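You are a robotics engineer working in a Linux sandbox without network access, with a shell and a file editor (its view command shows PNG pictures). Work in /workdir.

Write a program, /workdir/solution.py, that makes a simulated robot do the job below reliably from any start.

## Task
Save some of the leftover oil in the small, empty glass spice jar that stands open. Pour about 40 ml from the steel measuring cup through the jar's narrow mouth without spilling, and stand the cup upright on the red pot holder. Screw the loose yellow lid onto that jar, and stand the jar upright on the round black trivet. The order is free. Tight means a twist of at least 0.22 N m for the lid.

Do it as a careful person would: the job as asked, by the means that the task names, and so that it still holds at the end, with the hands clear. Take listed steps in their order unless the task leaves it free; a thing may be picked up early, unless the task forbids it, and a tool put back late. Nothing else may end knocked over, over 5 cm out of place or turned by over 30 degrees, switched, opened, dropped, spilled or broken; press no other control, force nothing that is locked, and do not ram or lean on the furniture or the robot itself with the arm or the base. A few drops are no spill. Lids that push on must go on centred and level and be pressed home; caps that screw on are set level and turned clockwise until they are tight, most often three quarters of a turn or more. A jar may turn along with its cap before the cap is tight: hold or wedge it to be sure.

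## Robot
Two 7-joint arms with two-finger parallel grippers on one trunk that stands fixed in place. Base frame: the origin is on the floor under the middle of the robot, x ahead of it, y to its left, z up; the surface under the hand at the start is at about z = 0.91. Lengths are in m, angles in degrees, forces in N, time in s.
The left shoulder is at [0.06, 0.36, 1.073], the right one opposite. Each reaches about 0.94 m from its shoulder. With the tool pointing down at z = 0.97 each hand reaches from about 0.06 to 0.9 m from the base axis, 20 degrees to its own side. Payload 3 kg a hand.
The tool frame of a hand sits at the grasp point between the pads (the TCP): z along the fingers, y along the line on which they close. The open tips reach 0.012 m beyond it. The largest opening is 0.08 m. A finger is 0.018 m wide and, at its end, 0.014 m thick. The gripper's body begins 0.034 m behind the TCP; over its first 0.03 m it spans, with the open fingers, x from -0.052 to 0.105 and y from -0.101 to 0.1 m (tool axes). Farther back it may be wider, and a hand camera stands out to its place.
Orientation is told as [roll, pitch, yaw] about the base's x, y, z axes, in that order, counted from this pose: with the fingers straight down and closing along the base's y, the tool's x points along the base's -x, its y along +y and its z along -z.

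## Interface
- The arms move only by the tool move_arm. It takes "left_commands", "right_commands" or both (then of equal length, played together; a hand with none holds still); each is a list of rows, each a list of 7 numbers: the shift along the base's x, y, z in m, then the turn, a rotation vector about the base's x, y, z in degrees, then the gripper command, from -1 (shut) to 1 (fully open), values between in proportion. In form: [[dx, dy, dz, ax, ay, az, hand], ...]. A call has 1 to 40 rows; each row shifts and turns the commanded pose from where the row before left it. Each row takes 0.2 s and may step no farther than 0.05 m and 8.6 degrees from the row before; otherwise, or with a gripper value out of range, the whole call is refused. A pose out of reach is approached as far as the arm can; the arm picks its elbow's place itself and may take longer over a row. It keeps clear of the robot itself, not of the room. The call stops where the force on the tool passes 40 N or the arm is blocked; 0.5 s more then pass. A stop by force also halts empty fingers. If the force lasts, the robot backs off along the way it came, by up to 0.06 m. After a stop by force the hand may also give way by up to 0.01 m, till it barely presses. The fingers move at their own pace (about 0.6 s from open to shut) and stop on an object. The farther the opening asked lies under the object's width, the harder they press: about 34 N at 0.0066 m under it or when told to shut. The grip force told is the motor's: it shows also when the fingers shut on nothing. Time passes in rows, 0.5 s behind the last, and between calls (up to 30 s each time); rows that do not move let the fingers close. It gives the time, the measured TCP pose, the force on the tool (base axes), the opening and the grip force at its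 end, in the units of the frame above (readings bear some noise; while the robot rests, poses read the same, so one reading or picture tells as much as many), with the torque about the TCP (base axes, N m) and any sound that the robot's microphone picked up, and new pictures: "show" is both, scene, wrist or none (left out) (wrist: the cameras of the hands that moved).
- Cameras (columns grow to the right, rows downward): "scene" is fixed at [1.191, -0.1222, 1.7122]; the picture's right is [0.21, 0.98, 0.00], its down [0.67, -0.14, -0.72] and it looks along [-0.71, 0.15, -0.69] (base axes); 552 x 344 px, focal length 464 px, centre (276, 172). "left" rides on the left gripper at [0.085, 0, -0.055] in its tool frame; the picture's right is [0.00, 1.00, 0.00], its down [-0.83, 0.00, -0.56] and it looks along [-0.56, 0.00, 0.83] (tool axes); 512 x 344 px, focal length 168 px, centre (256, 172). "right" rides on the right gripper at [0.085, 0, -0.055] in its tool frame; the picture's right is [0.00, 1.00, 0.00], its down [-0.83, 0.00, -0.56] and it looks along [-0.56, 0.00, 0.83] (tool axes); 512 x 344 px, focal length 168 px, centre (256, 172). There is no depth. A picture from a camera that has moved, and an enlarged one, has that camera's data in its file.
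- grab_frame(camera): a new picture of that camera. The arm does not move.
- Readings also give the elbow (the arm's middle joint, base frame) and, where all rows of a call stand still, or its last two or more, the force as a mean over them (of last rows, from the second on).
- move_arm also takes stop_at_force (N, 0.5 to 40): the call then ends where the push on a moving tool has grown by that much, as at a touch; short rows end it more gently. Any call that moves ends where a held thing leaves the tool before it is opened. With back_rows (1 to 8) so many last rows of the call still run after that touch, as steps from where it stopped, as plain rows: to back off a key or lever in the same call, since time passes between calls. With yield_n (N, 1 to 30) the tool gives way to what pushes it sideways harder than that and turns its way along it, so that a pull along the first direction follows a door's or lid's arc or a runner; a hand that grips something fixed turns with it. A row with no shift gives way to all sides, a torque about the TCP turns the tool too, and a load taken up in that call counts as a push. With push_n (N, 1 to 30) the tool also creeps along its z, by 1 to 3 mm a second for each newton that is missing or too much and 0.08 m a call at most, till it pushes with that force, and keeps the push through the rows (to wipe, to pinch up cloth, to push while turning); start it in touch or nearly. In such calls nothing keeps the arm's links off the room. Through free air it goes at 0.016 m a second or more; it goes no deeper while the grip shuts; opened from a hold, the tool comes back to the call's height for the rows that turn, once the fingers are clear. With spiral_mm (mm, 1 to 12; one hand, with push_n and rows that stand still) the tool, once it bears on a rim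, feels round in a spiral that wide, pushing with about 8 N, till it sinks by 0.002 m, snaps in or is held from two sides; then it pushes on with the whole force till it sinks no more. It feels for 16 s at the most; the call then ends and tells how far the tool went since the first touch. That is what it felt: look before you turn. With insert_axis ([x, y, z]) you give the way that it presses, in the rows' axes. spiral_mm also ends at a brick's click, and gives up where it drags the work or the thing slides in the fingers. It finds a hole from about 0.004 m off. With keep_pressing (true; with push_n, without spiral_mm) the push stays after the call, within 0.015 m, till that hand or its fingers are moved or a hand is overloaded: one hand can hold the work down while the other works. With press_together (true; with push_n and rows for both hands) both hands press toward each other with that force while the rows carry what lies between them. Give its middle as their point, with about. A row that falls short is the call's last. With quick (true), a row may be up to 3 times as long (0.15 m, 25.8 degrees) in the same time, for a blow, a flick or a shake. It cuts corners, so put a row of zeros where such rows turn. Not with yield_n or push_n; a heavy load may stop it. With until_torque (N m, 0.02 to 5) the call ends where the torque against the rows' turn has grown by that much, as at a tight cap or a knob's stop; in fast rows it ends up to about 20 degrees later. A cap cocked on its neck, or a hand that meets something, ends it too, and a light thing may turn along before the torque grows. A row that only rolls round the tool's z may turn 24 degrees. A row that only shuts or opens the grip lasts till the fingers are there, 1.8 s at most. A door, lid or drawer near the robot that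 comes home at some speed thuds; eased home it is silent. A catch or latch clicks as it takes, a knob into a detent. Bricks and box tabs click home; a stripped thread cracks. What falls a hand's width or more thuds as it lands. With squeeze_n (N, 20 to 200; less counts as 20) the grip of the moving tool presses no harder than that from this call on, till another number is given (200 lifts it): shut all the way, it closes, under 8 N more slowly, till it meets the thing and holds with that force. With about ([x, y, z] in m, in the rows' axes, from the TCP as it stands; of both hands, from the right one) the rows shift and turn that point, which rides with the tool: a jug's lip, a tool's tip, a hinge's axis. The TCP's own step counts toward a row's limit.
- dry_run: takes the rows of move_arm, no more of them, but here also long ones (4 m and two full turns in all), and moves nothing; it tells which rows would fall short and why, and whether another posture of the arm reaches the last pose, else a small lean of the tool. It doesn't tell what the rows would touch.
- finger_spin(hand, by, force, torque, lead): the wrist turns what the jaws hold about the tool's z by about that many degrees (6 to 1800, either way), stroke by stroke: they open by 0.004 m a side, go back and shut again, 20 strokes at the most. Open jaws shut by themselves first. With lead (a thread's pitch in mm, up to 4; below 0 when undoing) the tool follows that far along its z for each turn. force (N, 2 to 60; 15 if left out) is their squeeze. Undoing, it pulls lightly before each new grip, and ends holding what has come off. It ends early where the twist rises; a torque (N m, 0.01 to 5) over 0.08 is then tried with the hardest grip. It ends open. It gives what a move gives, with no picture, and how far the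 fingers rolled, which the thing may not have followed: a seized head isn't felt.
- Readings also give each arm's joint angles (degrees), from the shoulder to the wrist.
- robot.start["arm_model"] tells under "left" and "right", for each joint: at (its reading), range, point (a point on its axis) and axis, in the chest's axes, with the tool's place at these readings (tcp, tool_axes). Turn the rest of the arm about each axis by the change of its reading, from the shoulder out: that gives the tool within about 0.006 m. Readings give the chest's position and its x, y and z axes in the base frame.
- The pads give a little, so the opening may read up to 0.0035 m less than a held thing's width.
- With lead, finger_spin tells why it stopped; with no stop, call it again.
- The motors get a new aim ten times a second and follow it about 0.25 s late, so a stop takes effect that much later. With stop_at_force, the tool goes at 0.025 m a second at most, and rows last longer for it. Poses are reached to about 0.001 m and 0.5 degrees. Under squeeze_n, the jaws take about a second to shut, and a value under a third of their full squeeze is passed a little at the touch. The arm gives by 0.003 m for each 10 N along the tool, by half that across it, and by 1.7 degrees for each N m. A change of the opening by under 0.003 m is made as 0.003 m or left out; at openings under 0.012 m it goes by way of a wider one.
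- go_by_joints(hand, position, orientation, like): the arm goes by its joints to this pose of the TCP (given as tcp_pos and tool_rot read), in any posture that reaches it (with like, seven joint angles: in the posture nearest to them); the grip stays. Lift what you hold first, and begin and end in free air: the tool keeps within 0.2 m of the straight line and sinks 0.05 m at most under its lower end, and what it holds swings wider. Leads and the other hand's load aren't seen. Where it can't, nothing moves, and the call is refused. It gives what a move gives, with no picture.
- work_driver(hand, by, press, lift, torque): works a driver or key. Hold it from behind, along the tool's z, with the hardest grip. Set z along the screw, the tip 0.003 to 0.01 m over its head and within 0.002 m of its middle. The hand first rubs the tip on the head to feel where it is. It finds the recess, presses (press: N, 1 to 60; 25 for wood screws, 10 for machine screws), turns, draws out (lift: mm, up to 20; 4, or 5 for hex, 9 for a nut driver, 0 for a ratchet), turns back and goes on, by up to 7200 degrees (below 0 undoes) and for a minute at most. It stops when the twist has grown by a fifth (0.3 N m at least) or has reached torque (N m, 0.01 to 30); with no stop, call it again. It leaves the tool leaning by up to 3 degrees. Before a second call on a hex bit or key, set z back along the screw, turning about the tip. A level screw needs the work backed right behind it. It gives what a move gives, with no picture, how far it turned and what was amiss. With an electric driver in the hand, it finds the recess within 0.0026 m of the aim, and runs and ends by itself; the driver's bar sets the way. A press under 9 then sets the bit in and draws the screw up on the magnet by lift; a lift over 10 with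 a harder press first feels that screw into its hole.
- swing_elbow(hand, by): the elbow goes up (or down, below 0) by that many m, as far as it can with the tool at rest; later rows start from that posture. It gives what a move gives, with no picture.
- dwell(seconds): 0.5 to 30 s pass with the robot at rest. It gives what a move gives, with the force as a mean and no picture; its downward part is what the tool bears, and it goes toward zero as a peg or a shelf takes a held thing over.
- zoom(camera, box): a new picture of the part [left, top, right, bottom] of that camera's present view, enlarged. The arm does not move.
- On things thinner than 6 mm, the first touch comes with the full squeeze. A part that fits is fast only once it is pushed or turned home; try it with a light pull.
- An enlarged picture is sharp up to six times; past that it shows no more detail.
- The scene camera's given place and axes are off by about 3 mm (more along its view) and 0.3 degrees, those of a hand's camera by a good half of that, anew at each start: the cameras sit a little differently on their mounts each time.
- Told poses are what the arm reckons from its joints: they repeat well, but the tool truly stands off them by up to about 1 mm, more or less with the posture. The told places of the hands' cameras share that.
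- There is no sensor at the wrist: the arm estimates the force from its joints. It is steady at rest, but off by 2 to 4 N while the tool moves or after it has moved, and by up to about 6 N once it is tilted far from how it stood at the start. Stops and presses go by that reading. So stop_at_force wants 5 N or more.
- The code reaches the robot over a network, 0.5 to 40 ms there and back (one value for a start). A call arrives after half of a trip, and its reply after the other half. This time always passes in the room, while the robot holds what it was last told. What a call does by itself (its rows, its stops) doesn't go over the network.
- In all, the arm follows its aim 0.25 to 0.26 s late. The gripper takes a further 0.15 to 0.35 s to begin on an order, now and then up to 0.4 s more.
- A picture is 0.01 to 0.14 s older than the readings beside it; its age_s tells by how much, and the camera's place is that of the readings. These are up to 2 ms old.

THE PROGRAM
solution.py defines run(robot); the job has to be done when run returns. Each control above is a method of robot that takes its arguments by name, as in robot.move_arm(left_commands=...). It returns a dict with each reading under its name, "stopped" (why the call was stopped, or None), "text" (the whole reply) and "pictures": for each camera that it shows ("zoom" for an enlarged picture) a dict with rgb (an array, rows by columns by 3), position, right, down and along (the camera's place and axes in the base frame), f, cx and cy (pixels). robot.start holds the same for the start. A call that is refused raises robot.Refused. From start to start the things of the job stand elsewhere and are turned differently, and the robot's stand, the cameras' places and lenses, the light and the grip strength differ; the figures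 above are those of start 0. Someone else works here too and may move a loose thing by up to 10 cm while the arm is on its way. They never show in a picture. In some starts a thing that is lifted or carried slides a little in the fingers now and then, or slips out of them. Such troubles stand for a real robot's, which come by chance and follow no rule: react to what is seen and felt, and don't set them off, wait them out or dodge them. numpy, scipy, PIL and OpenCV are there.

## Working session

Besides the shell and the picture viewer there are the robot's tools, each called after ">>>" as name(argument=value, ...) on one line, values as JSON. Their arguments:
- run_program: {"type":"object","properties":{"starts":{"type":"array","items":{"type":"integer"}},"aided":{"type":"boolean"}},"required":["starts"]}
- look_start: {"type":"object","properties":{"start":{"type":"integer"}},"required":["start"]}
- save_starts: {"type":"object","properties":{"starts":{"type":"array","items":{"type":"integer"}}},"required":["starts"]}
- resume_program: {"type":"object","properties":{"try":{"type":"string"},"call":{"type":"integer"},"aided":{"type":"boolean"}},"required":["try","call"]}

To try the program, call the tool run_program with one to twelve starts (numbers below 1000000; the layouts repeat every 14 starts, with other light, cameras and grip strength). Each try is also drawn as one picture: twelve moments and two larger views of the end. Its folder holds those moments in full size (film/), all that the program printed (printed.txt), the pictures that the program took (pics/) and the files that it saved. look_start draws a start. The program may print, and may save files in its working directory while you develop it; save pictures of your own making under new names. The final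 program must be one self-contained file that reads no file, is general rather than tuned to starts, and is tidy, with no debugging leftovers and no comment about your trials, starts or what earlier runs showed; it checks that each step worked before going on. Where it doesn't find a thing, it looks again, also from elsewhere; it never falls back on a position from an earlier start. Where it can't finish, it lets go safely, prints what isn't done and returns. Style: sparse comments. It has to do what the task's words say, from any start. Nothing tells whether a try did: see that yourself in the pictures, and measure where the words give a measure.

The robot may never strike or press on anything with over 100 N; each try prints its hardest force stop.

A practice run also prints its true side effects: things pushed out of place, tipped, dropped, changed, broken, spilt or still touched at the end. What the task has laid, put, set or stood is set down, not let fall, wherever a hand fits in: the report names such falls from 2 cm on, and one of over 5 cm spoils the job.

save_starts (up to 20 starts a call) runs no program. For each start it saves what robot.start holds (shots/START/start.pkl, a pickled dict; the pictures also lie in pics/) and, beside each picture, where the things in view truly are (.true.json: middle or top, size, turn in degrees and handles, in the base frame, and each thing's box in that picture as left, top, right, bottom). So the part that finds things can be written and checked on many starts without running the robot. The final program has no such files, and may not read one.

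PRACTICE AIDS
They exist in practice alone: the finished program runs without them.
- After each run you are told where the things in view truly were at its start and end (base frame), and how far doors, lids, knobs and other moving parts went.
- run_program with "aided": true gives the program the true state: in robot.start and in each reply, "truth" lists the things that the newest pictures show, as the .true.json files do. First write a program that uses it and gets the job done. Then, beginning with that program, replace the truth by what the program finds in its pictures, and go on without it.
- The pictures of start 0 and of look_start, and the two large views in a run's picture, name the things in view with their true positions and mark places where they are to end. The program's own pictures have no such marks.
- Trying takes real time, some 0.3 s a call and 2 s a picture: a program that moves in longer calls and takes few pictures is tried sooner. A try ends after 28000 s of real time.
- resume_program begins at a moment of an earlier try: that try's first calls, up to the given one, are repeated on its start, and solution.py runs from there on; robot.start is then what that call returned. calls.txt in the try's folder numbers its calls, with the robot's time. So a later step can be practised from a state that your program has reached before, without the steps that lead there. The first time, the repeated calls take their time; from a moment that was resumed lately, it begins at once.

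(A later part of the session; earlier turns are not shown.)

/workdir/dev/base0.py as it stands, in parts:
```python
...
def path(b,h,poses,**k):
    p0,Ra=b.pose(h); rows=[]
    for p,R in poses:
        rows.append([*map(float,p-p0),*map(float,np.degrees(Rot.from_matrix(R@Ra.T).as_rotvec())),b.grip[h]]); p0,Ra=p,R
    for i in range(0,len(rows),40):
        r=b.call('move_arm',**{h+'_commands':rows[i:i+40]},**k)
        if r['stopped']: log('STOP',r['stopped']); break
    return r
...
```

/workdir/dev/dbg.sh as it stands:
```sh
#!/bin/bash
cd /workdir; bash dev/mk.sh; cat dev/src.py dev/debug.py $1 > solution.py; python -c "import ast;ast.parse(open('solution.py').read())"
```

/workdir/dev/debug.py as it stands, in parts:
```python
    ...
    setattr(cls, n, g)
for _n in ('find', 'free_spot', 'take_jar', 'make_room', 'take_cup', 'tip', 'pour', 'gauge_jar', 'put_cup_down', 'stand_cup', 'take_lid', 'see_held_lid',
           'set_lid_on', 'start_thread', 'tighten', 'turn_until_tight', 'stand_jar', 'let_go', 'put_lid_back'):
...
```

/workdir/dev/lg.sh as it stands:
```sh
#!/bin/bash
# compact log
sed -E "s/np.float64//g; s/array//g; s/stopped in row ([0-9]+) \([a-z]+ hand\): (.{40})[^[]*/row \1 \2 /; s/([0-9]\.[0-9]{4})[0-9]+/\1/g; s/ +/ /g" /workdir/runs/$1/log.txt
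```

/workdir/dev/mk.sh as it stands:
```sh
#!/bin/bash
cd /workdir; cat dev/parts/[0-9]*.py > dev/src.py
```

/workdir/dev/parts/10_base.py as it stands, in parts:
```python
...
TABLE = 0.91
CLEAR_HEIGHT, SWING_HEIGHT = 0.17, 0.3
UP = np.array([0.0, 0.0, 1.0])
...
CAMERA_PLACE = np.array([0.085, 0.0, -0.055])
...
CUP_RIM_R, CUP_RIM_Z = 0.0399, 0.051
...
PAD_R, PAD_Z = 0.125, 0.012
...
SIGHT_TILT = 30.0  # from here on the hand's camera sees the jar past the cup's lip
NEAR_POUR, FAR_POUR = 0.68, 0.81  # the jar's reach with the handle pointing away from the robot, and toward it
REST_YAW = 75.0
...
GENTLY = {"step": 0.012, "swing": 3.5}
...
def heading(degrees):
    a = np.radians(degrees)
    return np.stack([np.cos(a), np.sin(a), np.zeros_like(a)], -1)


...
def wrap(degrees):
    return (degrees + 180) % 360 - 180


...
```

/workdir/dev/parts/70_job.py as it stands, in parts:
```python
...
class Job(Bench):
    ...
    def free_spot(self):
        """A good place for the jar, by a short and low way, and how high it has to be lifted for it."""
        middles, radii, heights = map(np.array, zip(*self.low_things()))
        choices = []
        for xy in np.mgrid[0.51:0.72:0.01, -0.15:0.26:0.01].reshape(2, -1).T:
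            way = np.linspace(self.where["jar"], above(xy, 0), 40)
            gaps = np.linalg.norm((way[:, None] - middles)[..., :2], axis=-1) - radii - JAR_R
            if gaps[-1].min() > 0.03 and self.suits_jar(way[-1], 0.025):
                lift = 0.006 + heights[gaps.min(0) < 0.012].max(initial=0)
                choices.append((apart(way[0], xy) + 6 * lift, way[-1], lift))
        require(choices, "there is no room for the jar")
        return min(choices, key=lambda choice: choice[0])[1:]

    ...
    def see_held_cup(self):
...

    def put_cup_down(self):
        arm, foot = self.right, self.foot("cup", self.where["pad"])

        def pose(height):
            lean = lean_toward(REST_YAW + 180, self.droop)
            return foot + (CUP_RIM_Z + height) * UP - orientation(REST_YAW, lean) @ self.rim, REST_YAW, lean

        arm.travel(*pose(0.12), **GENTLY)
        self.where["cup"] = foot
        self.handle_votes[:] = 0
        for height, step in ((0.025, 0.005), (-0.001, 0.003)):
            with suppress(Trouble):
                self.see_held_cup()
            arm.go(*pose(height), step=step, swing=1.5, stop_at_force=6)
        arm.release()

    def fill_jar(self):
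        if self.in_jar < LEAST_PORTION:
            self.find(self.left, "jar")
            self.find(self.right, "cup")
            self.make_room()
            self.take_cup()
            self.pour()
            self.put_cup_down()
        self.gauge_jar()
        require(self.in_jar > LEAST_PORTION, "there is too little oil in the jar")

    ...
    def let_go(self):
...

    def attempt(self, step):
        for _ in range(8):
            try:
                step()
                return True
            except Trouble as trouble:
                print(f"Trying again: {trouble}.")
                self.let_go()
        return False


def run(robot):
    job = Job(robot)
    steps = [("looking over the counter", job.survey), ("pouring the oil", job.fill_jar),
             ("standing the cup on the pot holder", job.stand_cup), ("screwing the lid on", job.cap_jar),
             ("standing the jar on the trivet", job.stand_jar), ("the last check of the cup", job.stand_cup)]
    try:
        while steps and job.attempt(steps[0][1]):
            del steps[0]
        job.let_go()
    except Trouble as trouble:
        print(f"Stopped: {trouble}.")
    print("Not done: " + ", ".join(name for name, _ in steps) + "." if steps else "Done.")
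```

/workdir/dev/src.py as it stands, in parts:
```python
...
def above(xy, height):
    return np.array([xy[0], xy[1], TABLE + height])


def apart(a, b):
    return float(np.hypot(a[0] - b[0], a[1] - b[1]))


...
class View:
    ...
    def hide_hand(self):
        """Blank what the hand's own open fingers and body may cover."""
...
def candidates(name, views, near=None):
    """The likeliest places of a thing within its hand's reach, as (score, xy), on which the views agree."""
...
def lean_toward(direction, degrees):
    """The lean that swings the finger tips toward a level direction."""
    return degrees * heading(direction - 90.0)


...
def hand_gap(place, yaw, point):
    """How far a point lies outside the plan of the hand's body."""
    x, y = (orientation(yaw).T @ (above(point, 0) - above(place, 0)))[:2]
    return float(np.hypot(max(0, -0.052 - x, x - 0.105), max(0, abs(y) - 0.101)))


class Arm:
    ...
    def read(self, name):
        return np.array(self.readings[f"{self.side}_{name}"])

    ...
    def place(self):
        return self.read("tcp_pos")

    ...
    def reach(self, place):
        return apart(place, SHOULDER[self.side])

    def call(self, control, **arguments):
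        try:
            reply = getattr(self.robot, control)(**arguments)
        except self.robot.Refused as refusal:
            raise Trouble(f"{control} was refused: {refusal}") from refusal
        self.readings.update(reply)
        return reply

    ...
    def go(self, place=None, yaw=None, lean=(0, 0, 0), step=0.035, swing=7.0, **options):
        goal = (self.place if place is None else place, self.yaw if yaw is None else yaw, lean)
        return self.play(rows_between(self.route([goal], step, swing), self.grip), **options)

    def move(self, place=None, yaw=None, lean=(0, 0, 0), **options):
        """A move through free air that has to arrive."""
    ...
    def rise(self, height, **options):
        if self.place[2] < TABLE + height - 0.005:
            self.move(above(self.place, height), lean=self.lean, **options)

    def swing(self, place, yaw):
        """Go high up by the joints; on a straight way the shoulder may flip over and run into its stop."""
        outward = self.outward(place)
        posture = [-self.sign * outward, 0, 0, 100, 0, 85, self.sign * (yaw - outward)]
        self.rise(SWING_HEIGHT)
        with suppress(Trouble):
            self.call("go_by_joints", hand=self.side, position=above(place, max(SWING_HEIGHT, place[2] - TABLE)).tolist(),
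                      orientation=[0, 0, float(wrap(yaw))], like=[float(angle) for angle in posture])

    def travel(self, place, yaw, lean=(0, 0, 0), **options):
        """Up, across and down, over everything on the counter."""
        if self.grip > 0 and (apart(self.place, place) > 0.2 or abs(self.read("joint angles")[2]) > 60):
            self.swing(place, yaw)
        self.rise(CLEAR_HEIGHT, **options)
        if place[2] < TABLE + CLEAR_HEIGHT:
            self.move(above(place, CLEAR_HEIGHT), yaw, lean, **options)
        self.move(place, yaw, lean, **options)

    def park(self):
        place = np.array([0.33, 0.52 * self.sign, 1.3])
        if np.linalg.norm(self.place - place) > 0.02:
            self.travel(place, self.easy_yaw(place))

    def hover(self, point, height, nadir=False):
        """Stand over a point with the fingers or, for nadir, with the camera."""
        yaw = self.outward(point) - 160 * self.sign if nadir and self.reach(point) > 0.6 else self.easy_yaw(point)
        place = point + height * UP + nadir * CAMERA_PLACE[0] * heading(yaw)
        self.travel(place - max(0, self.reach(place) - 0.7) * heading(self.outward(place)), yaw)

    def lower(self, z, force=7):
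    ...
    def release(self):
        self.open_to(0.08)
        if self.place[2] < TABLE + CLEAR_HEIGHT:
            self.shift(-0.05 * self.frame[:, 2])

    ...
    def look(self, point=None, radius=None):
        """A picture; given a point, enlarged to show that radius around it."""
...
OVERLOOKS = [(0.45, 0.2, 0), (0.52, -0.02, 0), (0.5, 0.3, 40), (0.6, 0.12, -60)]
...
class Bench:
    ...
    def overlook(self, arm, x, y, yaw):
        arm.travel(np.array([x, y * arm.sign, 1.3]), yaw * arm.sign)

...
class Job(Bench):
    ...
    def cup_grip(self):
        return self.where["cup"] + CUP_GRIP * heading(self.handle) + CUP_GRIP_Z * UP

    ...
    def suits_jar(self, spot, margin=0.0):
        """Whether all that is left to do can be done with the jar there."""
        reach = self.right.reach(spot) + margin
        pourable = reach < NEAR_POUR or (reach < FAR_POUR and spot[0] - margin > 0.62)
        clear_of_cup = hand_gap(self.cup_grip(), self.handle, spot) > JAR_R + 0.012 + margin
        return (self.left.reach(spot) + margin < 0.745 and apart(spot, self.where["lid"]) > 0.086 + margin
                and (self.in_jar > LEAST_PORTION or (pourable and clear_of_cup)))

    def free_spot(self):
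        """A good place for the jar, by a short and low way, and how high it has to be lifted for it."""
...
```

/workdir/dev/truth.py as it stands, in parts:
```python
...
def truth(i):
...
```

>>> run_program(starts=[36,37,38,39,28,29,31,33,35,27], aided=true)

```text
start 36: the program ran to its end; ended at 872 s after 787 calls; force stops 0; side effects: none; picture: runs/031_start36/film.png
truly, at the start (base frame, m): measuring cup middle [0.487, -0.132, 0.936], turned 3.0 degrees; paprika jar middle [0.564, 0.04, 0.96], turned -96.0 degrees; pot holder middle [0.58, -0.29, 0.916], turned 90.0 degrees; trivet top [0.623, 0.274, 0.928], turned 152.0 degrees; trivet middle [0.623, 0.274, 0.919], turned 152.0 degrees; lid middle [0.54, -0.43, 1.004], turned 90.0 degrees; lid middle [0.52, 0.12, 0.919], turned 90.0 degrees
truly, at the end (base frame, m): measuring cup middle [0.625, -0.163, 0.93], turned 82.0 degrees; paprika jar middle [0.564, 0.04, 0.96], turned -96.0 degrees; pot holder middle [0.58, -0.29, 0.916], turned 90.0 degrees; trivet top [0.623, 0.274, 0.928], turned 152.0 degrees; lid middle [0.5, -0.75, 1.087], turned 90.0 degrees; lid middle [0.54, -0.43, 1.004], turned 90.0 degrees; pepper mill middle [0.48, -0.65, 1.0], turned 90.0 degrees; salt shaker middle [0.53, -0.57, 0.954], turned 90.0 degrees; oregano jar middle [0.54, -0.43, 0.96], turned 90.0 degrees; hot sauce bottle middle [0.5, -0.75, 1.001], turned 90.0 degrees
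truly, parts that move: heat dial turns from 0 (shut) to 180 (open) degrees: 0 at the start, 0 to 0 on the way, 0 at the end
Trying again: the cup was not found.
Trying again: the cup was not found.
Trying again: the cup was not found.
Trying again: the cup was not found.
Trying again: the cup was not found.
Trying again: the cup was not found.
Trying again: the cup was not found.
Trying again: the cup was not found.
Not done: standing the cup on the pot holder, screwing the lid on, standing the jar on the trivet, the last check of the cup.

start 37: the program ran to its end; ended at 577 s after 358 calls; force stops 0; side effects: none; picture: runs/031_start37/film.png
truly, at the start (base frame, m): measuring cup middle [0.441, -0.02, 0.936], turned -75.0 degrees; paprika jar middle [0.553, 0.009, 0.96], turned 10.0 degrees; pot holder middle [0.58, -0.24, 0.916], turned 90.0 degrees; trivet top [0.715, 0.293, 0.928], turned 10.0 degrees; lid middle [0.52, 0.17, 0.919], turned 90.0 degrees; lid middle [0.54, -0.38, 1.004], turned 90.0 degrees; oregano jar middle [0.54, -0.38, 0.96], turned 90.0 degrees
truly, at the end (base frame, m): measuring cup middle [0.608, -0.207, 0.947], turned 75.0 degrees; paprika jar middle [0.716, 0.296, 0.978], turned -177.0 degrees; pot holder middle [0.58, -0.24, 0.916], turned 90.0 degrees; trivet top [0.715, 0.293, 0.928], turned 10.0 degrees; pepper mill middle [0.48, -0.6, 1.0], turned 90.0 degrees; lid middle [0.54, -0.38, 1.004], turned 90.0 degrees; hot sauce bottle middle [0.5, -0.7, 1.001], turned 90.0 degrees; salt shaker middle [0.53, -0.52, 0.954], turned 90.0 degrees; oregano jar middle [0.54, -0.38, 0.96], turned 90.0 degrees
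truly, parts that move: heat dial turns from 0 (shut) to 180 (open) degrees: 0 at the start, 0 to 0 on the way, 0 at the end; kitchen timer's dial turns from 0 (shut) to 355 (open) degrees: 0 at the start, 0 to 0 on the way, 0 at the end
Trying again: the jar is not where it was.
Trying again: the lid is not where it was.
Done.

start 38: the program ran to its end; ended at 656 s after 412 calls; force stops 0; side effects: none; picture: runs/031_start38/film.png
truly, at the start (base frame, m): measuring cup middle [0.583, -0.082, 0.936], turned -122.0 degrees; paprika jar middle [0.758, -0.015, 0.96], turned -18.0 degrees; pot holder middle [0.63, -0.29, 0.916], turned 90.0 degrees; trivet top [0.77, 0.26, 0.928], turned 64.0 degrees; lid middle [0.59, -0.43, 1.004], turned 90.0 degrees; lid middle [0.57, 0.12, 0.919], turned 90.0 degrees; oregano jar middle [0.59, -0.43, 0.96], turned 90.0 degrees; trivet middle [0.77, 0.26, 0.919], turned 64.0 degrees
truly, at the end (base frame, m): measuring cup middle [0.661, -0.258, 0.947], turned 75.0 degrees; paprika jar middle [0.772, 0.26, 0.978], turned -172.0 degrees; pot holder middle [0.63, -0.29, 0.916], turned 90.0 degrees; trivet top [0.77, 0.26, 0.928], turned 64.0 degrees; pepper mill middle [0.53, -0.65, 1.0], turned 90.0 degrees; lid middle [0.59, -0.43, 1.004], turned 90.0 degrees; salt shaker middle [0.58, -0.57, 0.954], turned 90.0 degrees; oregano jar middle [0.59, -0.43, 0.96], turned 90.0 degrees; hot sauce bottle middle [0.55, -0.75, 1.001], turned 90.0 degrees
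truly, parts that move: heat dial turns from 0 (shut) to 180 (open) degrees: 0 at the start, 0 to 0 on the way, 0 at the end; kitchen timer's dial turns from 0 (shut) to 355 (open) degrees: 0 at the start, 0 to 0 on the way, 0 at the end
Trying again: the cup is not where it was.
Trying again: the jar is not under the lid.
Trying again: the trivet has moved.
Done.

start 39: the program ran to its end; ended at 502 s after 290 calls; force stops 0; side effects: none; picture: runs/031_start39/film.png
truly, at the start (base frame, m): measuring cup middle [0.659, -0.057, 0.936], turned 105.0 degrees; paprika jar middle [0.768, 0.04, 0.96], turned -100.0 degrees; pot holder middle [0.63, -0.29, 0.916], turned 90.0 degrees; trivet top [0.747, 0.253, 0.928], turned 71.0 degrees; lid middle [0.59, -0.43, 1.004], turned 90.0 degrees; oregano jar middle [0.59, -0.43, 0.96], turned 90.0 degrees; salt shaker middle [0.58, -0.57, 0.954], turned 90.0 degrees; trivet middle [0.747, 0.253, 0.919], turned 71.0 degrees
truly, at the end (base frame, m): measuring cup middle [0.649, -0.247, 0.947], turned 75.0 degrees; paprika jar middle [0.747, 0.256, 0.978], turned 79.0 degrees; pot holder middle [0.63, -0.29, 0.916], turned 90.0 degrees; lid middle [0.55, -0.75, 1.087], turned 90.0 degrees; pepper mill middle [0.53, -0.65, 1.0], turned 90.0 degrees; lid middle [0.59, -0.43, 1.004], turned 90.0 degrees; salt shaker middle [0.58, -0.57, 0.954], turned 90.0 degrees; oregano jar middle [0.59, -0.43, 0.96], turned 90.0 degrees; hot sauce bottle middle [0.55, -0.75, 1.001], turned 90.0 degrees
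truly, parts that move: heat dial turns from 0 (shut) to 180 (open) degrees: 0 at the start, 0 to 0 on the way, 0 at the end; kitchen timer's dial turns from 0 (shut) to 355 (open) degrees: 0 at the start, 0 to 0 on the way, 0 at the end
Done.

start 28: the program ran to its end; ended at 657 s after 381 calls; force stops 0; side effects: none; picture: runs/031_start28/film.png
truly, at the start (base frame, m): measuring cup middle [0.466, -0.008, 0.936], turned -79.0 degrees; paprika jar middle [0.683, 0.045, 0.96], turned 35.0 degrees; pot holder middle [0.484, -0.272, 0.916], turned -13.0 degrees; trivet top [0.718, 0.281, 0.928], turned 23.0 degrees; lid middle [0.54, -0.43, 1.004], turned 90.0 degrees; trivet middle [0.718, 0.281, 0.919], turned 23.0 degrees; lid middle [0.52, 0.12, 0.919], turned 90.0 degrees; oregano jar middle [0.54, -0.43, 0.96], turned 90.0 degrees; heat dial middle [0.956, -0.226, 0.978], turned to 0.0 degrees (shut 0.0, open 180.0); stoneware crock middle [1.0, -0.1, 1.043], turned -19.0 degrees
truly, at the end (base frame, m): measuring cup middle [0.49, -0.241, 0.947], turned 75.0 degrees; paprika jar middle [0.717, 0.29, 0.978], turned -136.0 degrees; pot holder middle [0.484, -0.272, 0.916], turned -13.0 degrees; trivet top [0.718, 0.281, 0.928], turned 23.0 degrees; lid middle [0.54, -0.43, 1.004], turned 90.0 degrees; pepper mill middle [0.48, -0.65, 1.0], turned 90.0 degrees; salt shaker middle [0.53, -0.57, 0.954], turned 90.0 degrees; oregano jar middle [0.54, -0.43, 0.96], turned 90.0 degrees
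truly, parts that move: heat dial turns from 0 (shut) to 180 (open) degrees: 0 at the start, 0 to 0 on the way, 0 at the end; kitchen timer's dial turns from 0 (shut) to 355 (open) degrees: 0 at the start, 0 to 0 on the way, 0 at the end
Trying again: the cup is not where it was.
Trying again: the jar is not under the cup.
Trying again: the jar is not under the lid.
Done.

start 29: the program ran to its end; ended at 597 s after 363 calls; force stops 0; side effects: none; picture: runs/031_start29/film.png
truly, at the start (base frame, m): measuring cup middle [0.679, -0.052, 0.936], turned 1.0 degrees; paprika jar middle [0.525, 0.224, 0.96], turned -126.0 degrees; pot holder middle [0.58, -0.29, 0.916], turned 90.0 degrees; trivet top [0.754, 0.271, 0.928], turned 148.0 degrees; lid middle [0.54, -0.43, 1.004], turned 90.0 degrees; oregano jar middle [0.54, -0.43, 0.96], turned 90.0 degrees; lid middle [0.52, 0.12, 0.919], turned 90.0 degrees; trivet middle [0.754, 0.271, 0.919], turned 148.0 degrees
truly, at the end (base frame, m): measuring cup middle [0.609, -0.259, 0.947], turned 75.0 degrees; paprika jar middle [0.753, 0.27, 0.978], turned 63.0 degrees; pot holder middle [0.58, -0.29, 0.916], turned 90.0 degrees; trivet top [0.754, 0.271, 0.928], turned 148.0 degrees; lid middle [0.5, -0.75, 1.087], turned 90.0 degrees; lid middle [0.54, -0.43, 1.004], turned 90.0 degrees; pepper mill middle [0.48, -0.65, 1.0], turned 90.0 degrees; salt shaker middle [0.53, -0.57, 0.954], turned 90.0 degrees; oregano jar middle [0.54, -0.43, 0.96], turned 90.0 degrees; hot sauce bottle middle [0.5, -0.75, 1.001], turned 90.0 degrees
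truly, parts that move: heat dial turns from 0 (shut) to 180 (open) degrees: 0 at the start, 0 to 0 on the way, 0 at the end; kitchen timer's dial turns from 0 (shut) to 355 (open) degrees: 0 at the start, 0 to 0 on the way, 0 at the end
Trying again: stopped in row 8 (right hand): the held thing left the tool.
Done.

start 31: the program ran to its end; ended at 648 s after 400 calls; force stops 0; side effects: none; picture: runs/031_start31/film.png
truly, at the start (base frame, m): measuring cup middle [0.406, 0.008, 0.936], turned 162.0 degrees; paprika jar middle [0.386, 0.151, 0.96], turned 133.0 degrees; pot holder middle [0.484, -0.213, 0.916], turned -17.0 degrees; trivet top [0.629, 0.232, 0.928], turned -59.0 degrees; trivet middle [0.629, 0.232, 0.919], turned -59.0 degrees; lid middle [0.47, 0.12, 0.919], turned 90.0 degrees
truly, at the end (base frame, m): measuring cup middle [0.491, -0.182, 0.947], turned 75.0 degrees; paprika jar middle [0.632, 0.233, 0.978], turned -35.0 degrees; pot holder middle [0.484, -0.213, 0.916], turned -17.0 degrees; trivet top [0.629, 0.232, 0.928], turned -59.0 degrees; lid middle [0.49, -0.43, 1.004], turned 90.0 degrees; pepper mill middle [0.43, -0.65, 1.0], turned 90.0 degrees; salt shaker middle [0.48, -0.57, 0.954], turned 90.0 degrees; oregano jar middle [0.49, -0.43, 0.96], turned 90.0 degrees
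truly, parts that move: heat dial turns from 0 (shut) to 180 (open) degrees: 0 at the start, 0 to 0 on the way, 0 at the end; kitchen timer's dial turns from 0 (shut) to 355 (open) degrees: 0 at the start, 0 to 0 on the way, 0 at the end
Trying again: the jar is not where it was.
Trying again: the lid is not where it was.
Trying again: the jar is not under the lid.
Trying again: the trivet has moved.
Done.

start 33: the program ran to its end; ended at 768 s after 485 calls; force stops 0; side effects: none; picture: runs/031_start33/film.png
truly, at the start (base frame, m): measuring cup middle [0.603, -0.022, 0.936], turned -140.0 degrees; paprika jar middle [0.794, 0.037, 0.96], turned -112.0 degrees; pot holder middle [0.63, -0.29, 0.916], turned 90.0 degrees; trivet top [0.729, 0.235, 0.928], turned -13.0 degrees; lid middle [0.59, -0.43, 1.004], turned 90.0 degrees; oregano jar middle [0.59, -0.43, 0.96], turned 90.0 degrees; lid middle [0.57, 0.12, 0.919], turned 90.0 degrees; trivet middle [0.729, 0.235, 0.919], turned -13.0 degrees; salt shaker middle [0.58, -0.57, 0.954], turned 90.0 degrees
truly, at the end (base frame, m): measuring cup middle [0.648, -0.271, 0.947], turned 75.0 degrees; paprika jar middle [0.732, 0.236, 0.978], turned 98.0 degrees; pot holder middle [0.63, -0.29, 0.916], turned 90.0 degrees; trivet top [0.729, 0.235, 0.928], turned -13.0 degrees; lid middle [0.55, -0.75, 1.087], turned 90.0 degrees; pepper mill middle [0.53, -0.65, 1.0], turned 90.0 degrees; lid middle [0.59, -0.43, 1.004], turned 90.0 degrees; salt shaker middle [0.58, -0.57, 0.954], turned 90.0 degrees; oregano jar middle [0.59, -0.43, 0.96], turned 90.0 degrees; hot sauce bottle middle [0.55, -0.75, 1.001], turned 90.0 degrees
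truly, parts that move: heat dial turns from 0 (shut) to 180 (open) degrees: 0 at the start, 0 to 0 on the way, 0 at the end; kitchen timer's dial turns from 0 (shut) to 355 (open) degrees: 0 at the start, 0 to 0 on the way, 0 at the end
Trying again: the cup is not where it was.
Trying again: the jar is not under the cup.
Trying again: the lid is not where it was.
Trying again: stopped in row 4 (left hand): the held thing left the tool.
Done.

start 35: the program ran to its end; ended at 501 s after 281 calls; force stops 0; side effects: none; picture: runs/031_start35/film.png
truly, at the start (base frame, m): measuring cup middle [0.551, -0.08, 0.936], turned -68.0 degrees; paprika jar middle [0.699, -0.009, 0.96], turned -30.0 degrees; pot holder middle [0.63, -0.29, 0.916], turned 90.0 degrees; trivet top [0.798, 0.217, 0.928], turned 83.0 degrees; lid middle [0.59, -0.43, 1.004], turned 90.0 degrees; oregano jar middle [0.59, -0.43, 0.96], turned 90.0 degrees; lid middle [0.57, 0.12, 0.919], turned 90.0 degrees; salt shaker middle [0.58, -0.57, 0.954], turned 90.0 degrees
truly, at the end (base frame, m): measuring cup middle [0.649, -0.247, 0.947], turned 75.0 degrees; paprika jar middle [0.7, -0.009, 0.96], turned 170.0 degrees; pot holder middle [0.63, -0.29, 0.916], turned 90.0 degrees; trivet top [0.798, 0.217, 0.928], turned 83.0 degrees; lid middle [0.7, -0.009, 1.004], turned -89.0 degrees; trivet middle [0.798, 0.217, 0.919], turned 83.0 degrees; stoneware crock middle [1.05, -0.1, 1.043], turned -19.0 degrees; pepper mill middle [0.53, -0.65, 1.0], turned 90.0 degrees; lid middle [0.59, -0.43, 1.004], turned 90.0 degrees; slow cooker middle [1.05, -0.1, 0.998], turned -19.0 degrees; heat dial middle [1.007, -0.226, 0.978], turned to 0.0 degrees (shut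 0.0, open 180.0); salt shaker middle [0.58, -0.57, 0.954], turned 90.0 degrees; oregano jar middle [0.59, -0.43, 0.96], turned 90.0 degrees
truly, parts that move: heat dial turns from 0 (shut) to 180 (open) degrees: 0 at the start, 0 to 0 on the way, 0 at the end; kitchen timer's dial turns from 0 (shut) to 355 (open) degrees: 0 at the start, 0 to 0 on the way, 0 at the end
Trying again: the cup is not where it was.
Trying again: the lid is not where it was.
Trying again: the trivet has moved.
Stopped: the left hand did not get where it should.
Not done: standing the jar on the trivet, the last check of the cup.

start 27: the program ran to its end; ended at 436 s after 238 calls; force stops 0; side effects: none; picture: runs/031_start27/film.png
truly, at the start (base frame, m): measuring cup middle [0.485, -0.022, 0.936], turned -90.0 degrees; paprika jar middle [0.629, 0.002, 0.96], turned 162.0 degrees; pot holder middle [0.63, -0.29, 0.916], turned 90.0 degrees; trivet top [0.786, 0.239, 0.928], turned -107.0 degrees; lid middle [0.59, -0.43, 1.004], turned 90.0 degrees; oregano jar middle [0.59, -0.43, 0.96], turned 90.0 degrees; lid middle [0.57, 0.12, 0.919], turned 90.0 degrees
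truly, at the end (base frame, m): measuring cup middle [0.652, -0.248, 0.947], turned 75.0 degrees; paprika jar middle [0.781, 0.241, 0.978], turned -11.0 degrees; pot holder middle [0.63, -0.29, 0.916], turned 90.0 degrees; trivet top [0.786, 0.239, 0.928], turned -107.0 degrees; lid middle [0.55, -0.75, 1.087], turned 90.0 degrees; pepper mill middle [0.53, -0.65, 1.0], turned 90.0 degrees; lid middle [0.59, -0.43, 1.004], turned 90.0 degrees; salt shaker middle [0.58, -0.57, 0.954], turned 90.0 degrees; oregano jar middle [0.59, -0.43, 0.96], turned 90.0 degrees; hot sauce bottle middle [0.55, -0.75, 1.001], turned 90.0 degrees
truly, parts that move: heat dial turns from 0 (shut) to 180 (open) degrees: 0 at the start, 0 to 0 on the way, 0 at the end; kitchen timer's dial turns from 0 (shut) to 355 (open) degrees: 0 at the start, 0 to 0 on the way, 0 at the end
Done.
```

```bash
cd /workdir; bash dev/lg.sh 031_start33 | grep -B7 -A16 "TROUBLE stopped" | cut -c1-300; echo; bash dev/lg.sh 031_start29 | grep -B4 -A12 "TROUBLE stopped" | cut -c1-300
```

```text
[081] t=590 look left take_lid at [0.5696 0.1203 0.96 ] yaw -0 q [ 29 10 -4 122 0 47 24] elb [0.18 0.3 1.37] {'cup': [0.648, -0.271, 0.947, 75.0, 1], 'jar': [0.53, -0.14, 0.96, -112.0, 0], 'lid': [0.57, 0.12, 0.919, 90.0, 0]}
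 fit_lid [] -> (0.9158, ([0.5695, 0.1203, 0.91 ]))
 . left lower [0.9245] {} at [0.5693 0.1205 0.9244] yaw -0.1 w 0.0799 g 0.0 F [-0.9 0.8 0.4] Tz 0.01 -0.04 t=593
 . left open_to [0.0] {} at [0.5693 0.1206 0.9244] yaw -0.1 w 0.0386 g 27.0 F [-0.9 0.8 0.4] Tz 0.0 -0.05 t=594
PERTURB set_lid_on jar [ 0.53 -0.1413 0.91 ] -> [ 0.5679 -0.1497 0.91 ]
>> set_lid_on []
 !! left move_arm row 4 the held thing left the tool; the comman ['heard: thud', 'stopped in row 4 (left hand): the held thing left the tool; the commanded pose is now the measured one'] [ 0.5691 -0.0096 1.0793] 0.0
TROUBLE stopped in row 4 (left hand): the held thing left the tool
>> let_go []
 . right open_to [0.08] {} at [ 0.3307 -0.5199 1.3001] yaw 74.8 w 0.0799 g 0.2 F [ 0.6 -2.8 -0.3] Tz 0.08 -0.1 t=598
 . left open_to [0.08] {} at [ 0.5692 -0.0096 1.0793] yaw 9.4 w 0.0799 g 0.2 F [-0.5 0.6 -0.7] Tz 0.07 -0.1 t=600
 ~ swing left [38 12 -2 93 0 73 45] -> [-29 -40 0 121 0 98 -20] [0.3294 0.5206 1.3001] yaw 9 want 9 t=606
>> find ['jar']
 ~ swing left [-29 -40 0 121 0 98 -20] -> [ 43 15 5 77 -1 87 -156] [ 0.4909 -0.1136 1.2097] yaw -205 want -205 t=610
[082] t=612 look left inspect at [ 0.4913 -0.1135 1.1104] yaw -205 q [ 42 15 5 93 -1 71 -156] elb [0.17 0.24 1.36] {'cup': [0.648, -0.271, 0.947, 75.0, 1], 'jar': [0.53, -0.14, 0.96, -112.0, 0], 'lid': [0.567, 0.038, 0.919, 98.0, 0]}
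 fit_jar [0.04] -> (0.9374, ([ 0.5293, -0.1405, 0.91 ]))
[083] t=614 look left inspect at [ 0.4531 -0.1021 1.1098] yaw -207 q [ 42 8 7 101 -1 69 -156] elb [0.15 0.27 1.37] {'cup': [0.648, -0.271, 0.947, 75.0, 1], 'jar': [0.53, -0.14, 0.96, -112.0, 0], 'lid': [0.567, 0.038, 0.919, 98.0, 0]}
 fit_jar [0.04] -> (0.9469, ([ 0.5298, -0.1412, 0.91 ]))
<< find [ 0.5298 -0.1412 0.91 ]
>> find ['lid']
 ~ swing left [ 42 8 7 101 -1 69 -156] -> [ 30 -14 -1 113 0 80 -156] [0.485 0.1289 1.2098] yaw -185 want -185 t=617
[084] t=619 look left inspect at [0.4846 0.1271 1.1104] yaw -185 q [ 30 -12 -1 126 0 65 -156] elb [0.07 0.36 1.4 ] {'cup': [0.648, -0.271, 0.947, 75.0, 1], 'jar': [0.53, -0.14, 0.96, -112.0, 0], 'lid': [0.567, 0.038, 0.919, 98.0, 0]}
 fit_lid [0.04] -> (0.0272, ([0.5612, 0.1213, 0.91 ]))
[085] t=621 look left inspect at [0.4764 0.129 1.1097] yaw -185 q [ 30 -13 -1 128 0 65 -155] elb [0.06 0.36 1.4 ] {'cup': [0.648, -0.271, 0.947, 75.0, 1], 'jar': [0.53, -0.14, 0.96, -112.0, 0], 'lid': [0.567, 0.038, 0.919, 98.0, 0]}

[010] t=85 look right take_cup at [ 0.6915 -0.0528 0.9591] yaw 0 q [28 33 -2 87 1 58 24] elb [ 0.28 -0.25 1.29] {'cup': [0.679, -0.052, 0.936, 1.0, 0], 'jar': [0.649, 0.148, 0.96, -131.0, 0], 'lid': [0.52, 0.12, 0.919, 90.0, 0]}
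 fit_cup [0.01] -> (0.9623, ([ 0.6377, -0.0533, 0.91 ]))
 . right open_to [0.0] {} at [ 0.6915 -0.0528 0.9591] yaw 0.5 w 0.0166 g 36.5 F [0.1 0.4 0.8] Tz -0.03 0.15 t=86
 !! right move_arm row 8 the held thing left the tool; the comman ['stopped in row 8 (right hand): the held thing left the tool; the commanded pose is now the measured one'] [ 0.691 -0.0529 1.0443] 0.0
TROUBLE stopped in row 8 (right hand): the held thing left the tool
>> let_go []
 . right open_to [0.08] {} at [ 0.691 -0.0529 1.0445] yaw 0.5 w 0.0800 g 0.1 F [ 1.8 0. -0.7] Tz -0.02 0.11 t=91
 ~ swing right [28 27 -2 76 1 75 24] -> [-30 -40 0 121 0 98 -31] [ 0.33 -0.5202 1.2996] yaw 0 want 0 t=97
 . left open_to [0.08] {} at [0.3304 0.5198 1.2997] yaw -129.3 w 0.0800 g 0.1 F [ 1. -0.4 -1.3] Tz -0.12 0.09 t=98
>> find ['jar']
 ~ swing left [ -27 -40 -1 121 -1 98 -158] -> [ 20 -2 2 101 0 81 -156] [0.564 0.1488 1.2102] yaw -180 want -180 t=101
[011] t=103 look left inspect at [0.564 0.1491 1.1101] yaw -180 q [ 20 -1 2 114 0 66 -157] elb [0.13 0.33 1.39] {'cup': [0.721, -0.053, 0.936, 4.0, 0], 'jar': [0.649, 0.148, 0.96, -131.0, 0], 'lid': [0.52, 0.12, 0.919, 90.0, 0]}
 fit_jar [0.04] -> (0.9810, ([0.6488, 0.1487, 0.91 ]))
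<< find [0.6488 0.1487 0.91 ]
>> find ['cup']
 ~ swing left [ 20 -1 2 114 0 66 -157] -> [ -27 -40 -1 121 -1 98 -158] [0.3303 0.5204 1.3 ] yaw -129 want -129 t=107
 ~ swing right [-30 -40 0 121 0 99 -31] -> [27 18 1 72 0 88 27] [ 0.6375 -0.053 1.2098] yaw 1 want 0 t=110
```

```bash
cd /workdir; bash dev/lg.sh 031_start35 | tail -14 | cut -c1-300; echo; bash dev/lg.sh 031_start36 | grep -A32 "PERTURB put_cup" | cut -c1-260
```

```text
PERTURB found trivet [0.725 0.1633 0.91 ]
[051] t=485 look left stand_jar at [0.7247 0.1638 1.0585] yaw -151 q [ 18 26 -2 83 0 70 -135] elb [0.27 0.3 1.32] {'cup': [0.649, -0.247, 0.947, 75.0, 1], 'jar': [0.726, 0.165, 1.007, 170.0, 0], 'lid': [0.726, 0.165, 1.052, -89.0, 0]}
 candidates ['trivet'] -> [(0.6817, ([0.805 , 0.2175])), (0.1601, ([0.8375, 0.175 ])), (0.1244, ([0.765, 0.12 ]))]
TROUBLE the trivet has moved
>> let_go []
>> put_lid_back []
 !! left move_arm row 5 the force on the tool changed by as much [] [ 0.6987 -0.0094 1.011 ] 0.0382
 . left lower [1.0055] {'force': 5} at [ 0.6987 -0.0094 1.011 ] yaw -151.0 w 0.0382 g 39.9 F [ 1.1 -0.8 0.8] Tz 0.17 0.25 t=493
 . right open_to [0.08] {} at [ 0.329 -0.5201 1.3004] yaw 95.0 w 0.0799 g 0.1 F [-1. -3.4 -2.1] Tz 0.17 0.24 t=494
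 . left open_to [0.08] {} at [ 0.6987 -0.0094 1.011 ] yaw -151.0 w 0.0799 g 0.1 F [ 1. -0.7 0.9] Tz 0.16 0.24 t=496
 !! left move_arm None ['left hand out of reach, approached as far as the arm can: row 5 (row 5: the arm is stretched; short by 0.03 m and 0.0 degrees)'] [ 0.6974 -0.0087 1.1797] 0.0799
 !! left move_arm None ['left hand out of reach, approached as far as the arm can: row 1 (row 1: the arm is stretched; short by 0.029 m and 0.0 degrees)'] [ 0.697 -0.0089 1.1806] 0.0799
 !! left move_arm None ['left hand out of reach, approached as far as the arm can: row 1 (row 1: the arm is stretched; short by 0.028 m and 0.0 degrees)'] [ 0.6966 -0.0078 1.1811] 0.0799
TROUBLE the left hand did not get where it should

PERTURB put_cup_down pad [ 0.5875 -0.2875 0.91 ] -> [ 0.6211 -0.2145 0.91 ]
>> put_cup_down []
[028] t=232 look right see_held_cup at [ 0.6347 -0.1624 1.0908] yaw 75 q [ 16 11 4 100 -4 71 -53] elb [ 0.2 -0.31 1.37] {'cup': [0.631, -0.174, 1.067, 75.0, 1], 'jar': [0.564, 0.04, 0.96, -96.0, 0], 'lid': [0.52, 0.12, 0.919, 90.0, 0]}
 fit_held_cup [] -> ((0.8362), ([0.0541, 0. , 0.002 ]), 3.0383)
[029] t=238 look right see_held_cup at [ 0.6354 -0.1622 0.9973] yaw 75 q [ 15 15 4 109 -4 56 -53] elb [ 0.22 -0.31 1.36] {'cup': [0.632, -0.173, 0.974, 75.0, 1], 'jar': [0.564, 0.04, 0.96, -96.0, 0], 'lid': [0.52, 0.12, 0.919, 90.0, 0]}
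 fit_held_cup [] -> ((0.8656), ([0.0541, 0.0001, 0.0019]), 3.0831)
 . right open_to [0.08] {} at [ 0.6352 -0.1622 0.9708] yaw 74.7 w 0.0800 g 0.1 F [-0.4 1.9 -1.3] Tz 0.18 0.05 t=243
IN_JAR by cup 39.5000
>> gauge_jar []
>> find ['jar']
 ~ swing right [ 15 14 4 107 -4 60 -52] -> [ -29 -40 0 121 0 98 -104] [ 0.3293 -0.5203 1.3004] yaw 75 want 75 t=249
 ~ swing left [-30 -40 0 121 0 98 -30] -> [30 23 -2 66 1 90 28] [0.6484 0.0393 1.2103] yaw 0 want 0 t=252
[030] t=254 look left inspect at [0.649 0.0402 1.1095] yaw 0 q [30 20 -2 84 0 74 28] elb [0.23 0.27 1.34] {'cup': [0.625, -0.163, 0.93, 82.0, 24], 'jar': [0.564, 0.04, 0.96, -96.0, 0], 'lid': [0.52, 0.12, 0.919, 90.0, 0]}
 fit_jar [0.04] -> (0.9816, ([0.5648, 0.0403, 0.91 ]))
<< find [0.5648 0.0403 0.91 ]
 . left lower [1.01] {} at [0.649 0.04 1.0105] yaw 0.0 w 0.0800 g 0.0 F [ 1.3 -1. 0.7] Tz 0.24 0.01 t=259
[031] t=260 look left gauge_jar at [0.649 0.04 1.0106] yaw 0 q [29 24 -1 94 0 61 28] elb [0.24 0.26 1.33] {'cup': [0.625, -0.163, 0.93, 82.0, 24], 'jar': [0.564, 0.04, 0.96, -96.0, 0], 'lid': [0.52, 0.12, 0.919, 90.0, 0]}
 fit_jar_oil [] -> (0.8575, (41.2239))
>> stand_cup []
>> find ['pad']
 ~ swing left [29 24 -1 94 0 61 28] -> [-31 -40 0 121 0 98 -31] [0.3295 0.52 1.3 ] yaw -0 want 0 t=265
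 ~ swing right [ -29 -40 0 121 0 98 -104] -> [ 9 3 5 94 0 82 -60] [ 0.6209 -0.2156 1.2101] yaw 75 want 75 t=268
[032] t=271 look right inspect at [ 0.6209 -0.2133 1.1698] yaw 75 q [ 9 3 5 100 0 76 -59] elb [ 0.16 -0.34 1.38] {'cup': [0.625, -0.163, 0.93, 82.0, 24], 'jar': [0.564, 0.04, 0.96, -96.0, 0], 'lid': [0.52, 0.12, 0.919, 90.0, 0]}
 candidates ['pad'] -> [(0.6740, ([ 0.59 , -0.3075])), (0.5409, ([ 0.5975, -0.2575])), (0.3935, ([ 0.6375, -0.29 ]))]
<< find [ 0.59 -0.3075 0.91 ]
>> find ['cup']
[033] t=272 look right inspect at [ 0.6214 -0.2145 1.1622] yaw 75 q [ 9 3 5 101 0 75 -60] elb [ 0.16 -0.34 1.38] {'cup': [0.625, -0.163, 0.93, 82.0, 24], 'jar': [0.564, 0.04, 0.96, -96.0, 0], 'lid': [0.52, 0.12, 0.919, 90.0, 0]}
 fit_cup [0.04] -> (0.4960, ([ 0.6213, -0.1853, 0.922 ]))
[034] t=274 look right inspect at [ 0.6217 -0.1855 1.1496] yaw 75 q [ 10 4 6 101 0 74 -57] elb [ 0.16 -0.33 1.38] {'cup': [0.625, -0.163, 0.93, 82.0, 24], 'jar': [0.564, 0.04, 0.96, -96.0, 0], 'lid': [0.52, 0.12, 0.919, 90.0, 0]}
 fit_cup [0.04] -> (0.5258, ([ 0.6218, -0.1853, 0.91 ]))
[035] t=276 look right guesses at [ 0.6217 -0.1855 1.1496] yaw 75 q [ 10 4 6 101 0 74 -57] elb [ 0.16 -0.33 1.38] {'cup': [0.625, -0.163, 0.93, 82.0, 24], 'jar': [0.564, 0.04, 0.96, -96.0, 0], 'lid': [0.52, 0.12, 0.919, 90.0, 0]}
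 candidates ['cup'] -> [(0.5819, ([ 0.6225, -0.1925])), (0.3673, ([ 0.5525, -0.2425])), (0.3496, ([ 0.6325, -0.3 ]))]
[036] t=278 look right inspect at [ 0.6224 -0.1924 1.1502] yaw 75 q [ 10 4 6 101 0 74 -57] elb [ 0.16 -0.33 1.38] {'cup': [0.625, -0.163, 0.93, 82.0, 24], 'jar': [0.564, 0.04, 0.96, -96.0, 0], 'lid': [0.52, 0.12, 0.919, 90.0, 0]}
```

```bash
cd /workdir; cat > dev/tspot.py <<'E'
import sys; sys.path.insert(0,'dev')
import src
from src import *; from truth import *
class R: start={}
for far in (0.84,0.81):
  src.FAR_POUR=far; print('far',far)
  for i in range(14):
    T=truth(i); j=Job(R()); j.where={k:above(T[k],0) for k in('jar','cup','lid','pad','trivet')}; j.handle_votes[int(T['yaw']%360*2)]=1
    ok=j.suits_jar(j.where['jar']); s=None if ok else j.free_spot()
    spot=j.where['jar'] if ok else s[0]
    print(i,T['jar'],'stays' if ok else f'-> {s[0][:2].round(2)} lift {s[1]:.3f}',f'R {j.right.reach(spot):.3f} L {j.left.reach(spot):.3f} lid {apart(spot,T["lid"]):.3f} cupgap {hand_gap(j.cup_grip(),j.handle,spot):.3f}')
E
python dev/tspot.py; ls runs/030_start29/pics | grep scene | head -3
```

```text
far 0.84
0 [0.683 0.045] stays R 0.743 L 0.698 lid 0.179 cupgap 0.122
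1 [0.525 0.224] -> [0.65 0.17] lift 0.006 R 0.793 L 0.620 lid 0.139 cupgap 0.121
2 [ 0.439 -0.032] stays R 0.501 L 0.545 lid 0.130 cupgap 0.146
3 [0.386 0.151] -> [0.58 0.03] lift 0.024 R 0.650 L 0.616 lid 0.142 cupgap 0.064
4 [0.57  0.062] stays R 0.662 L 0.591 lid 0.147 cupgap 0.063
5 [0.794 0.037] -> [0.71 0.09] lift 0.006 R 0.791 L 0.704 lid 0.143 cupgap 0.059
6 [0.717 0.169] -> [0.69 0.15] lift 0.006 R 0.811 L 0.664 lid 0.173 cupgap 0.209
7 [ 0.699 -0.009] stays R 0.729 L 0.738 lid 0.182 cupgap 0.063
8 [0.564 0.04 ] stays R 0.643 L 0.597 lid 0.091 cupgap 0.071
9 [0.553 0.009] -> [0.6  0.01] lift 0.006 R 0.655 L 0.644 lid 0.179 cupgap 0.060
10 [ 0.758 -0.015] -> [0.7  0.04] lift 0.006 R 0.755 L 0.716 lid 0.153 cupgap 0.071
11 [0.768 0.04 ] -> [0.71 0.09] lift 0.006 R 0.791 L 0.704 lid 0.143 cupgap 0.066
12 [0.787 0.09 ] -> [0.71 0.09] lift 0.006 R 0.791 L 0.704 lid 0.141 cupgap 0.083
13 [0.629 0.002] stays R 0.674 L 0.672 lid 0.132 cupgap 0.043
far 0.81
0 [0.683 0.045] stays R 0.743 L 0.698 lid 0.179 cupgap 0.122
1 [0.525 0.224] -> [0.65 0.15] lift 0.006 R 0.780 L 0.626 lid 0.133 cupgap 0.101
2 [ 0.439 -0.032] stays R 0.501 L 0.545 lid 0.130 cupgap 0.146
3 [0.386 0.151] -> [0.58 0.03] lift 0.024 R 0.650 L 0.616 lid 0.142 cupgap 0.064
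4 [0.57  0.062] stays R 0.662 L 0.591 lid 0.147 cupgap 0.063
5 [0.794 0.037] -> [ 0.53 -0.14] lift 0.069 R 0.519 L 0.686 lid 0.263 cupgap 0.069
6 [0.717 0.169] -> [0.67 0.13] lift 0.006 R 0.782 L 0.652 lid 0.150 cupgap 0.182
7 [ 0.699 -0.009] stays R 0.729 L 0.738 lid 0.182 cupgap 0.063
8 [0.564 0.04 ] stays R 0.643 L 0.597 lid 0.091 cupgap 0.071
9 [0.553 0.009] -> [0.6  0.01] lift 0.006 R 0.655 L 0.644 lid 0.179 cupgap 0.060
10 [ 0.758 -0.015] -> [0.7  0.04] lift 0.006 R 0.755 L 0.716 lid 0.153 cupgap 0.071
11 [0.768 0.04 ] -> [0.7  0.08] lift 0.006 R 0.777 L 0.699 lid 0.136 cupgap 0.059
12 [0.787 0.09 ] -> [0.71 0.08] lift 0.006 R 0.785 L 0.708 lid 0.140 cupgap 0.073
13 [0.629 0.002] stays R 0.674 L 0.672 lid 0.132 cupgap 0.043
000_scene.json
000_scene.png
199_scene.json
```

```bash
cd /workdir; cat > dev/ed.py <<'E'
def sub(p, old, new):
    s=open(p).read(); assert s.count(old)==1,(p,old,s.count(old)); open(p,'w').write(s.replace(old,new))
def between(p,a,b,new):
    s=open(p).read(); i=s.index(a); j=s.index(b,i); open(p,'w').write(s[:i]+new+s[j:])
B,V,S,F,O,A,N,J=[f'/workdir/dev/parts/{n}.py' for n in ('10_base','20_view','30_survey','40_fits','45_oil','50_arm','60_bench','70_job')]
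E
python - <<'E'
import sys; sys.path.insert(0,'dev')
from ed import *
sub(B,"0.68, 0.81","0.68, 0.82")
sub(J,"self.suits_jar(way[-1], 0.025)","self.suits_jar(way[-1], 0.02)")
sub(A,'''    def call(self, control''','''    def drawn_in(self, place):
        return place - max(0, self.reach(place) - 0.69) * heading(self.outward(place))

    def call(self, control''')
between(A,"    def swing(","    def park(",'''    def swing(self, place, yaw):
        """Go high up by the joints; on a straight way the shoulder may flip over and run into its stop."""
        outward = self.outward(place)
        posture = [-self.sign * outward, 0, 0, 100, 0, 85, self.sign * (yaw - outward)]
        first, last = (self.drawn_in(above(each, max(SWING_HEIGHT, each[2] - TABLE))) for each in (self.place, place))
        if first[2] > self.place[2] + 0.005:
            self.move(first, lean=self.lean)
        with suppress(Trouble):
            self.call("go_by_joints", hand=self.side, position=last.tolist(),
                      orientation=[0, 0, float(wrap(yaw))], like=[float(angle) for angle in posture])

    def travel(self, place, yaw, lean=(0, 0, 0), **options):
        """Up, across and down, over everything on the counter."""
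        self.rise(CLEAR_HEIGHT, **options)
        if self.grip > 0 and (apart(self.place, place) > 0.2 or abs(self.read("joint angles")[2]) > 60):
            self.swing(place, yaw)
        if place[2] < TABLE + CLEAR_HEIGHT:
            self.move(above(place, CLEAR_HEIGHT), yaw, lean, **options)
        self.move(place, yaw, lean, **options)

''')
sub(A,'''        place = point + height * UP + nadir * CAMERA_PLACE[0] * heading(yaw)
        self.travel(place - max(0, self.reach(place) - 0.7) * heading(self.outward(place)), yaw)
''','''        self.travel(self.drawn_in(point + height * UP + nadir * CAMERA_PLACE[0] * heading(yaw)), yaw)
''')
between(J,"    def put_cup_down(","    def fill_jar(",'''    def pad_has_moved(self):
        """The cup hides the pot holder from the hand that carries it, so the other hand looks."""
        self.overlook(self.left, *OVERLOOKS[-1])
        score, xy = candidates("pad", [self.left.look().hide_hand()], near=self.where["pad"])[0]
        moved = score > 0.4 and apart(xy, self.where["pad"]) > 0.03
        if moved:
            self.where["pad"] = above(xy, 0)
        return moved

    def put_cup_down(self):
        arm = self.right

        def pose(height):
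            lean = lean_toward(REST_YAW + 180, self.droop)
            rim = self.where["pad"] + (PAD_Z + CUP_RIM_Z + height) * UP
            return rim - orientation(REST_YAW, lean) @ self.rim, REST_YAW, lean

        arm.travel(*pose(0.12), **GENTLY)
        if self.pad_has_moved():
            arm.travel(*pose(0.12), **GENTLY)
        self.where["cup"] = above(self.where["pad"], PAD_Z)
        self.handle_votes[:] = 0
        for height, step in ((0.025, 0.005), (-0.001, 0.003)):
            with suppress(Trouble):
                self.see_held_cup()
            arm.go(*pose(height), step=step, swing=1.5, stop_at_force=6)
        arm.release()

''')
between(J,"    def attempt(","def run(",'''    def attempt(self, step):
        for count in range(8):
            try:
                if count:
                    self.let_go()
                step()
                return True
            except Trouble as trouble:
                print(f"Trouble: {trouble}.")
        return False


''')
between(J,"    try:\n        while steps","    print(\"Not done",'''    while steps and job.attempt(steps[0][1]):
        del steps[0]
    job.attempt(job.let_go)
''')
E
sed -i "s/'put_cup_down', /'put_cup_down', 'pad_has_moved', /" dev/debug.py; bash dev/dbg.sh dev/p_perturb.py; sed -i 's/for far in (0.84,0.81)/for far in (0.82,)/' dev/tspot.py; python dev/tspot.py; tail -32 dev/parts/70_job.py
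```

```text
far 0.82
0 [0.683 0.045] stays R 0.743 L 0.698 lid 0.179 cupgap 0.122
1 [0.525 0.224] -> [0.65 0.17] lift 0.006 R 0.793 L 0.620 lid 0.139 cupgap 0.121
2 [ 0.439 -0.032] stays R 0.501 L 0.545 lid 0.130 cupgap 0.146
3 [0.386 0.151] -> [0.57 0.03] lift 0.024 R 0.642 L 0.607 lid 0.135 cupgap 0.055
4 [0.57  0.062] stays R 0.662 L 0.591 lid 0.147 cupgap 0.063
5 [0.794 0.037] -> [0.71 0.09] lift 0.006 R 0.791 L 0.704 lid 0.143 cupgap 0.059
6 [0.717 0.169] -> [0.68 0.14] lift 0.006 R 0.796 L 0.658 lid 0.161 cupgap 0.195
7 [ 0.699 -0.009] stays R 0.729 L 0.738 lid 0.182 cupgap 0.063
8 [0.564 0.04 ] stays R 0.643 L 0.597 lid 0.091 cupgap 0.071
9 [0.553 0.009] -> [0.59 0.03] lift 0.006 R 0.658 L 0.624 lid 0.157 cupgap 0.056
10 [ 0.758 -0.015] -> [0.7  0.02] lift 0.006 R 0.744 L 0.725 lid 0.164 cupgap 0.054
11 [0.768 0.04 ] -> [0.71 0.08] lift 0.006 R 0.785 L 0.708 lid 0.146 cupgap 0.057
12 [0.787 0.09 ] -> [0.71 0.09] lift 0.006 R 0.791 L 0.704 lid 0.141 cupgap 0.083
13 [0.629 0.002] stays R 0.674 L 0.672 lid 0.132 cupgap 0.043
        arm.lower(foot[2] + LID_GRIP_Z - 0.005, force=5)

    def let_go(self):
        if self.right.holds(HANDLE_WIDTH):
            self.put_cup_down()
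        if self.left.holds(LID_WIDTH):
            self.put_lid_back()
        for arm in (self.right, self.left):
            arm.release()
            arm.park()

    def attempt(self, step):
        for count in range(8):
            try:
                if count:
                    self.let_go()
                step()
                return True
            except Trouble as trouble:
                print(f"Trouble: {trouble}.")
        return False


def run(robot):
    job = Job(robot)
    steps = [("looking over the counter", job.survey), ("pouring the oil", job.fill_jar),
             ("standing the cup on the pot holder", job.stand_cup), ("screwing the lid on", job.cap_jar),
             ("standing the jar on the trivet", job.stand_jar), ("the last check of the cup", job.stand_cup)]
    while steps and job.attempt(steps[0][1]):
        del steps[0]
    job.attempt(job.let_go)
    print("Not done: " + ", ".join(name for name, _ in steps) + "." if steps else "Done.")
```

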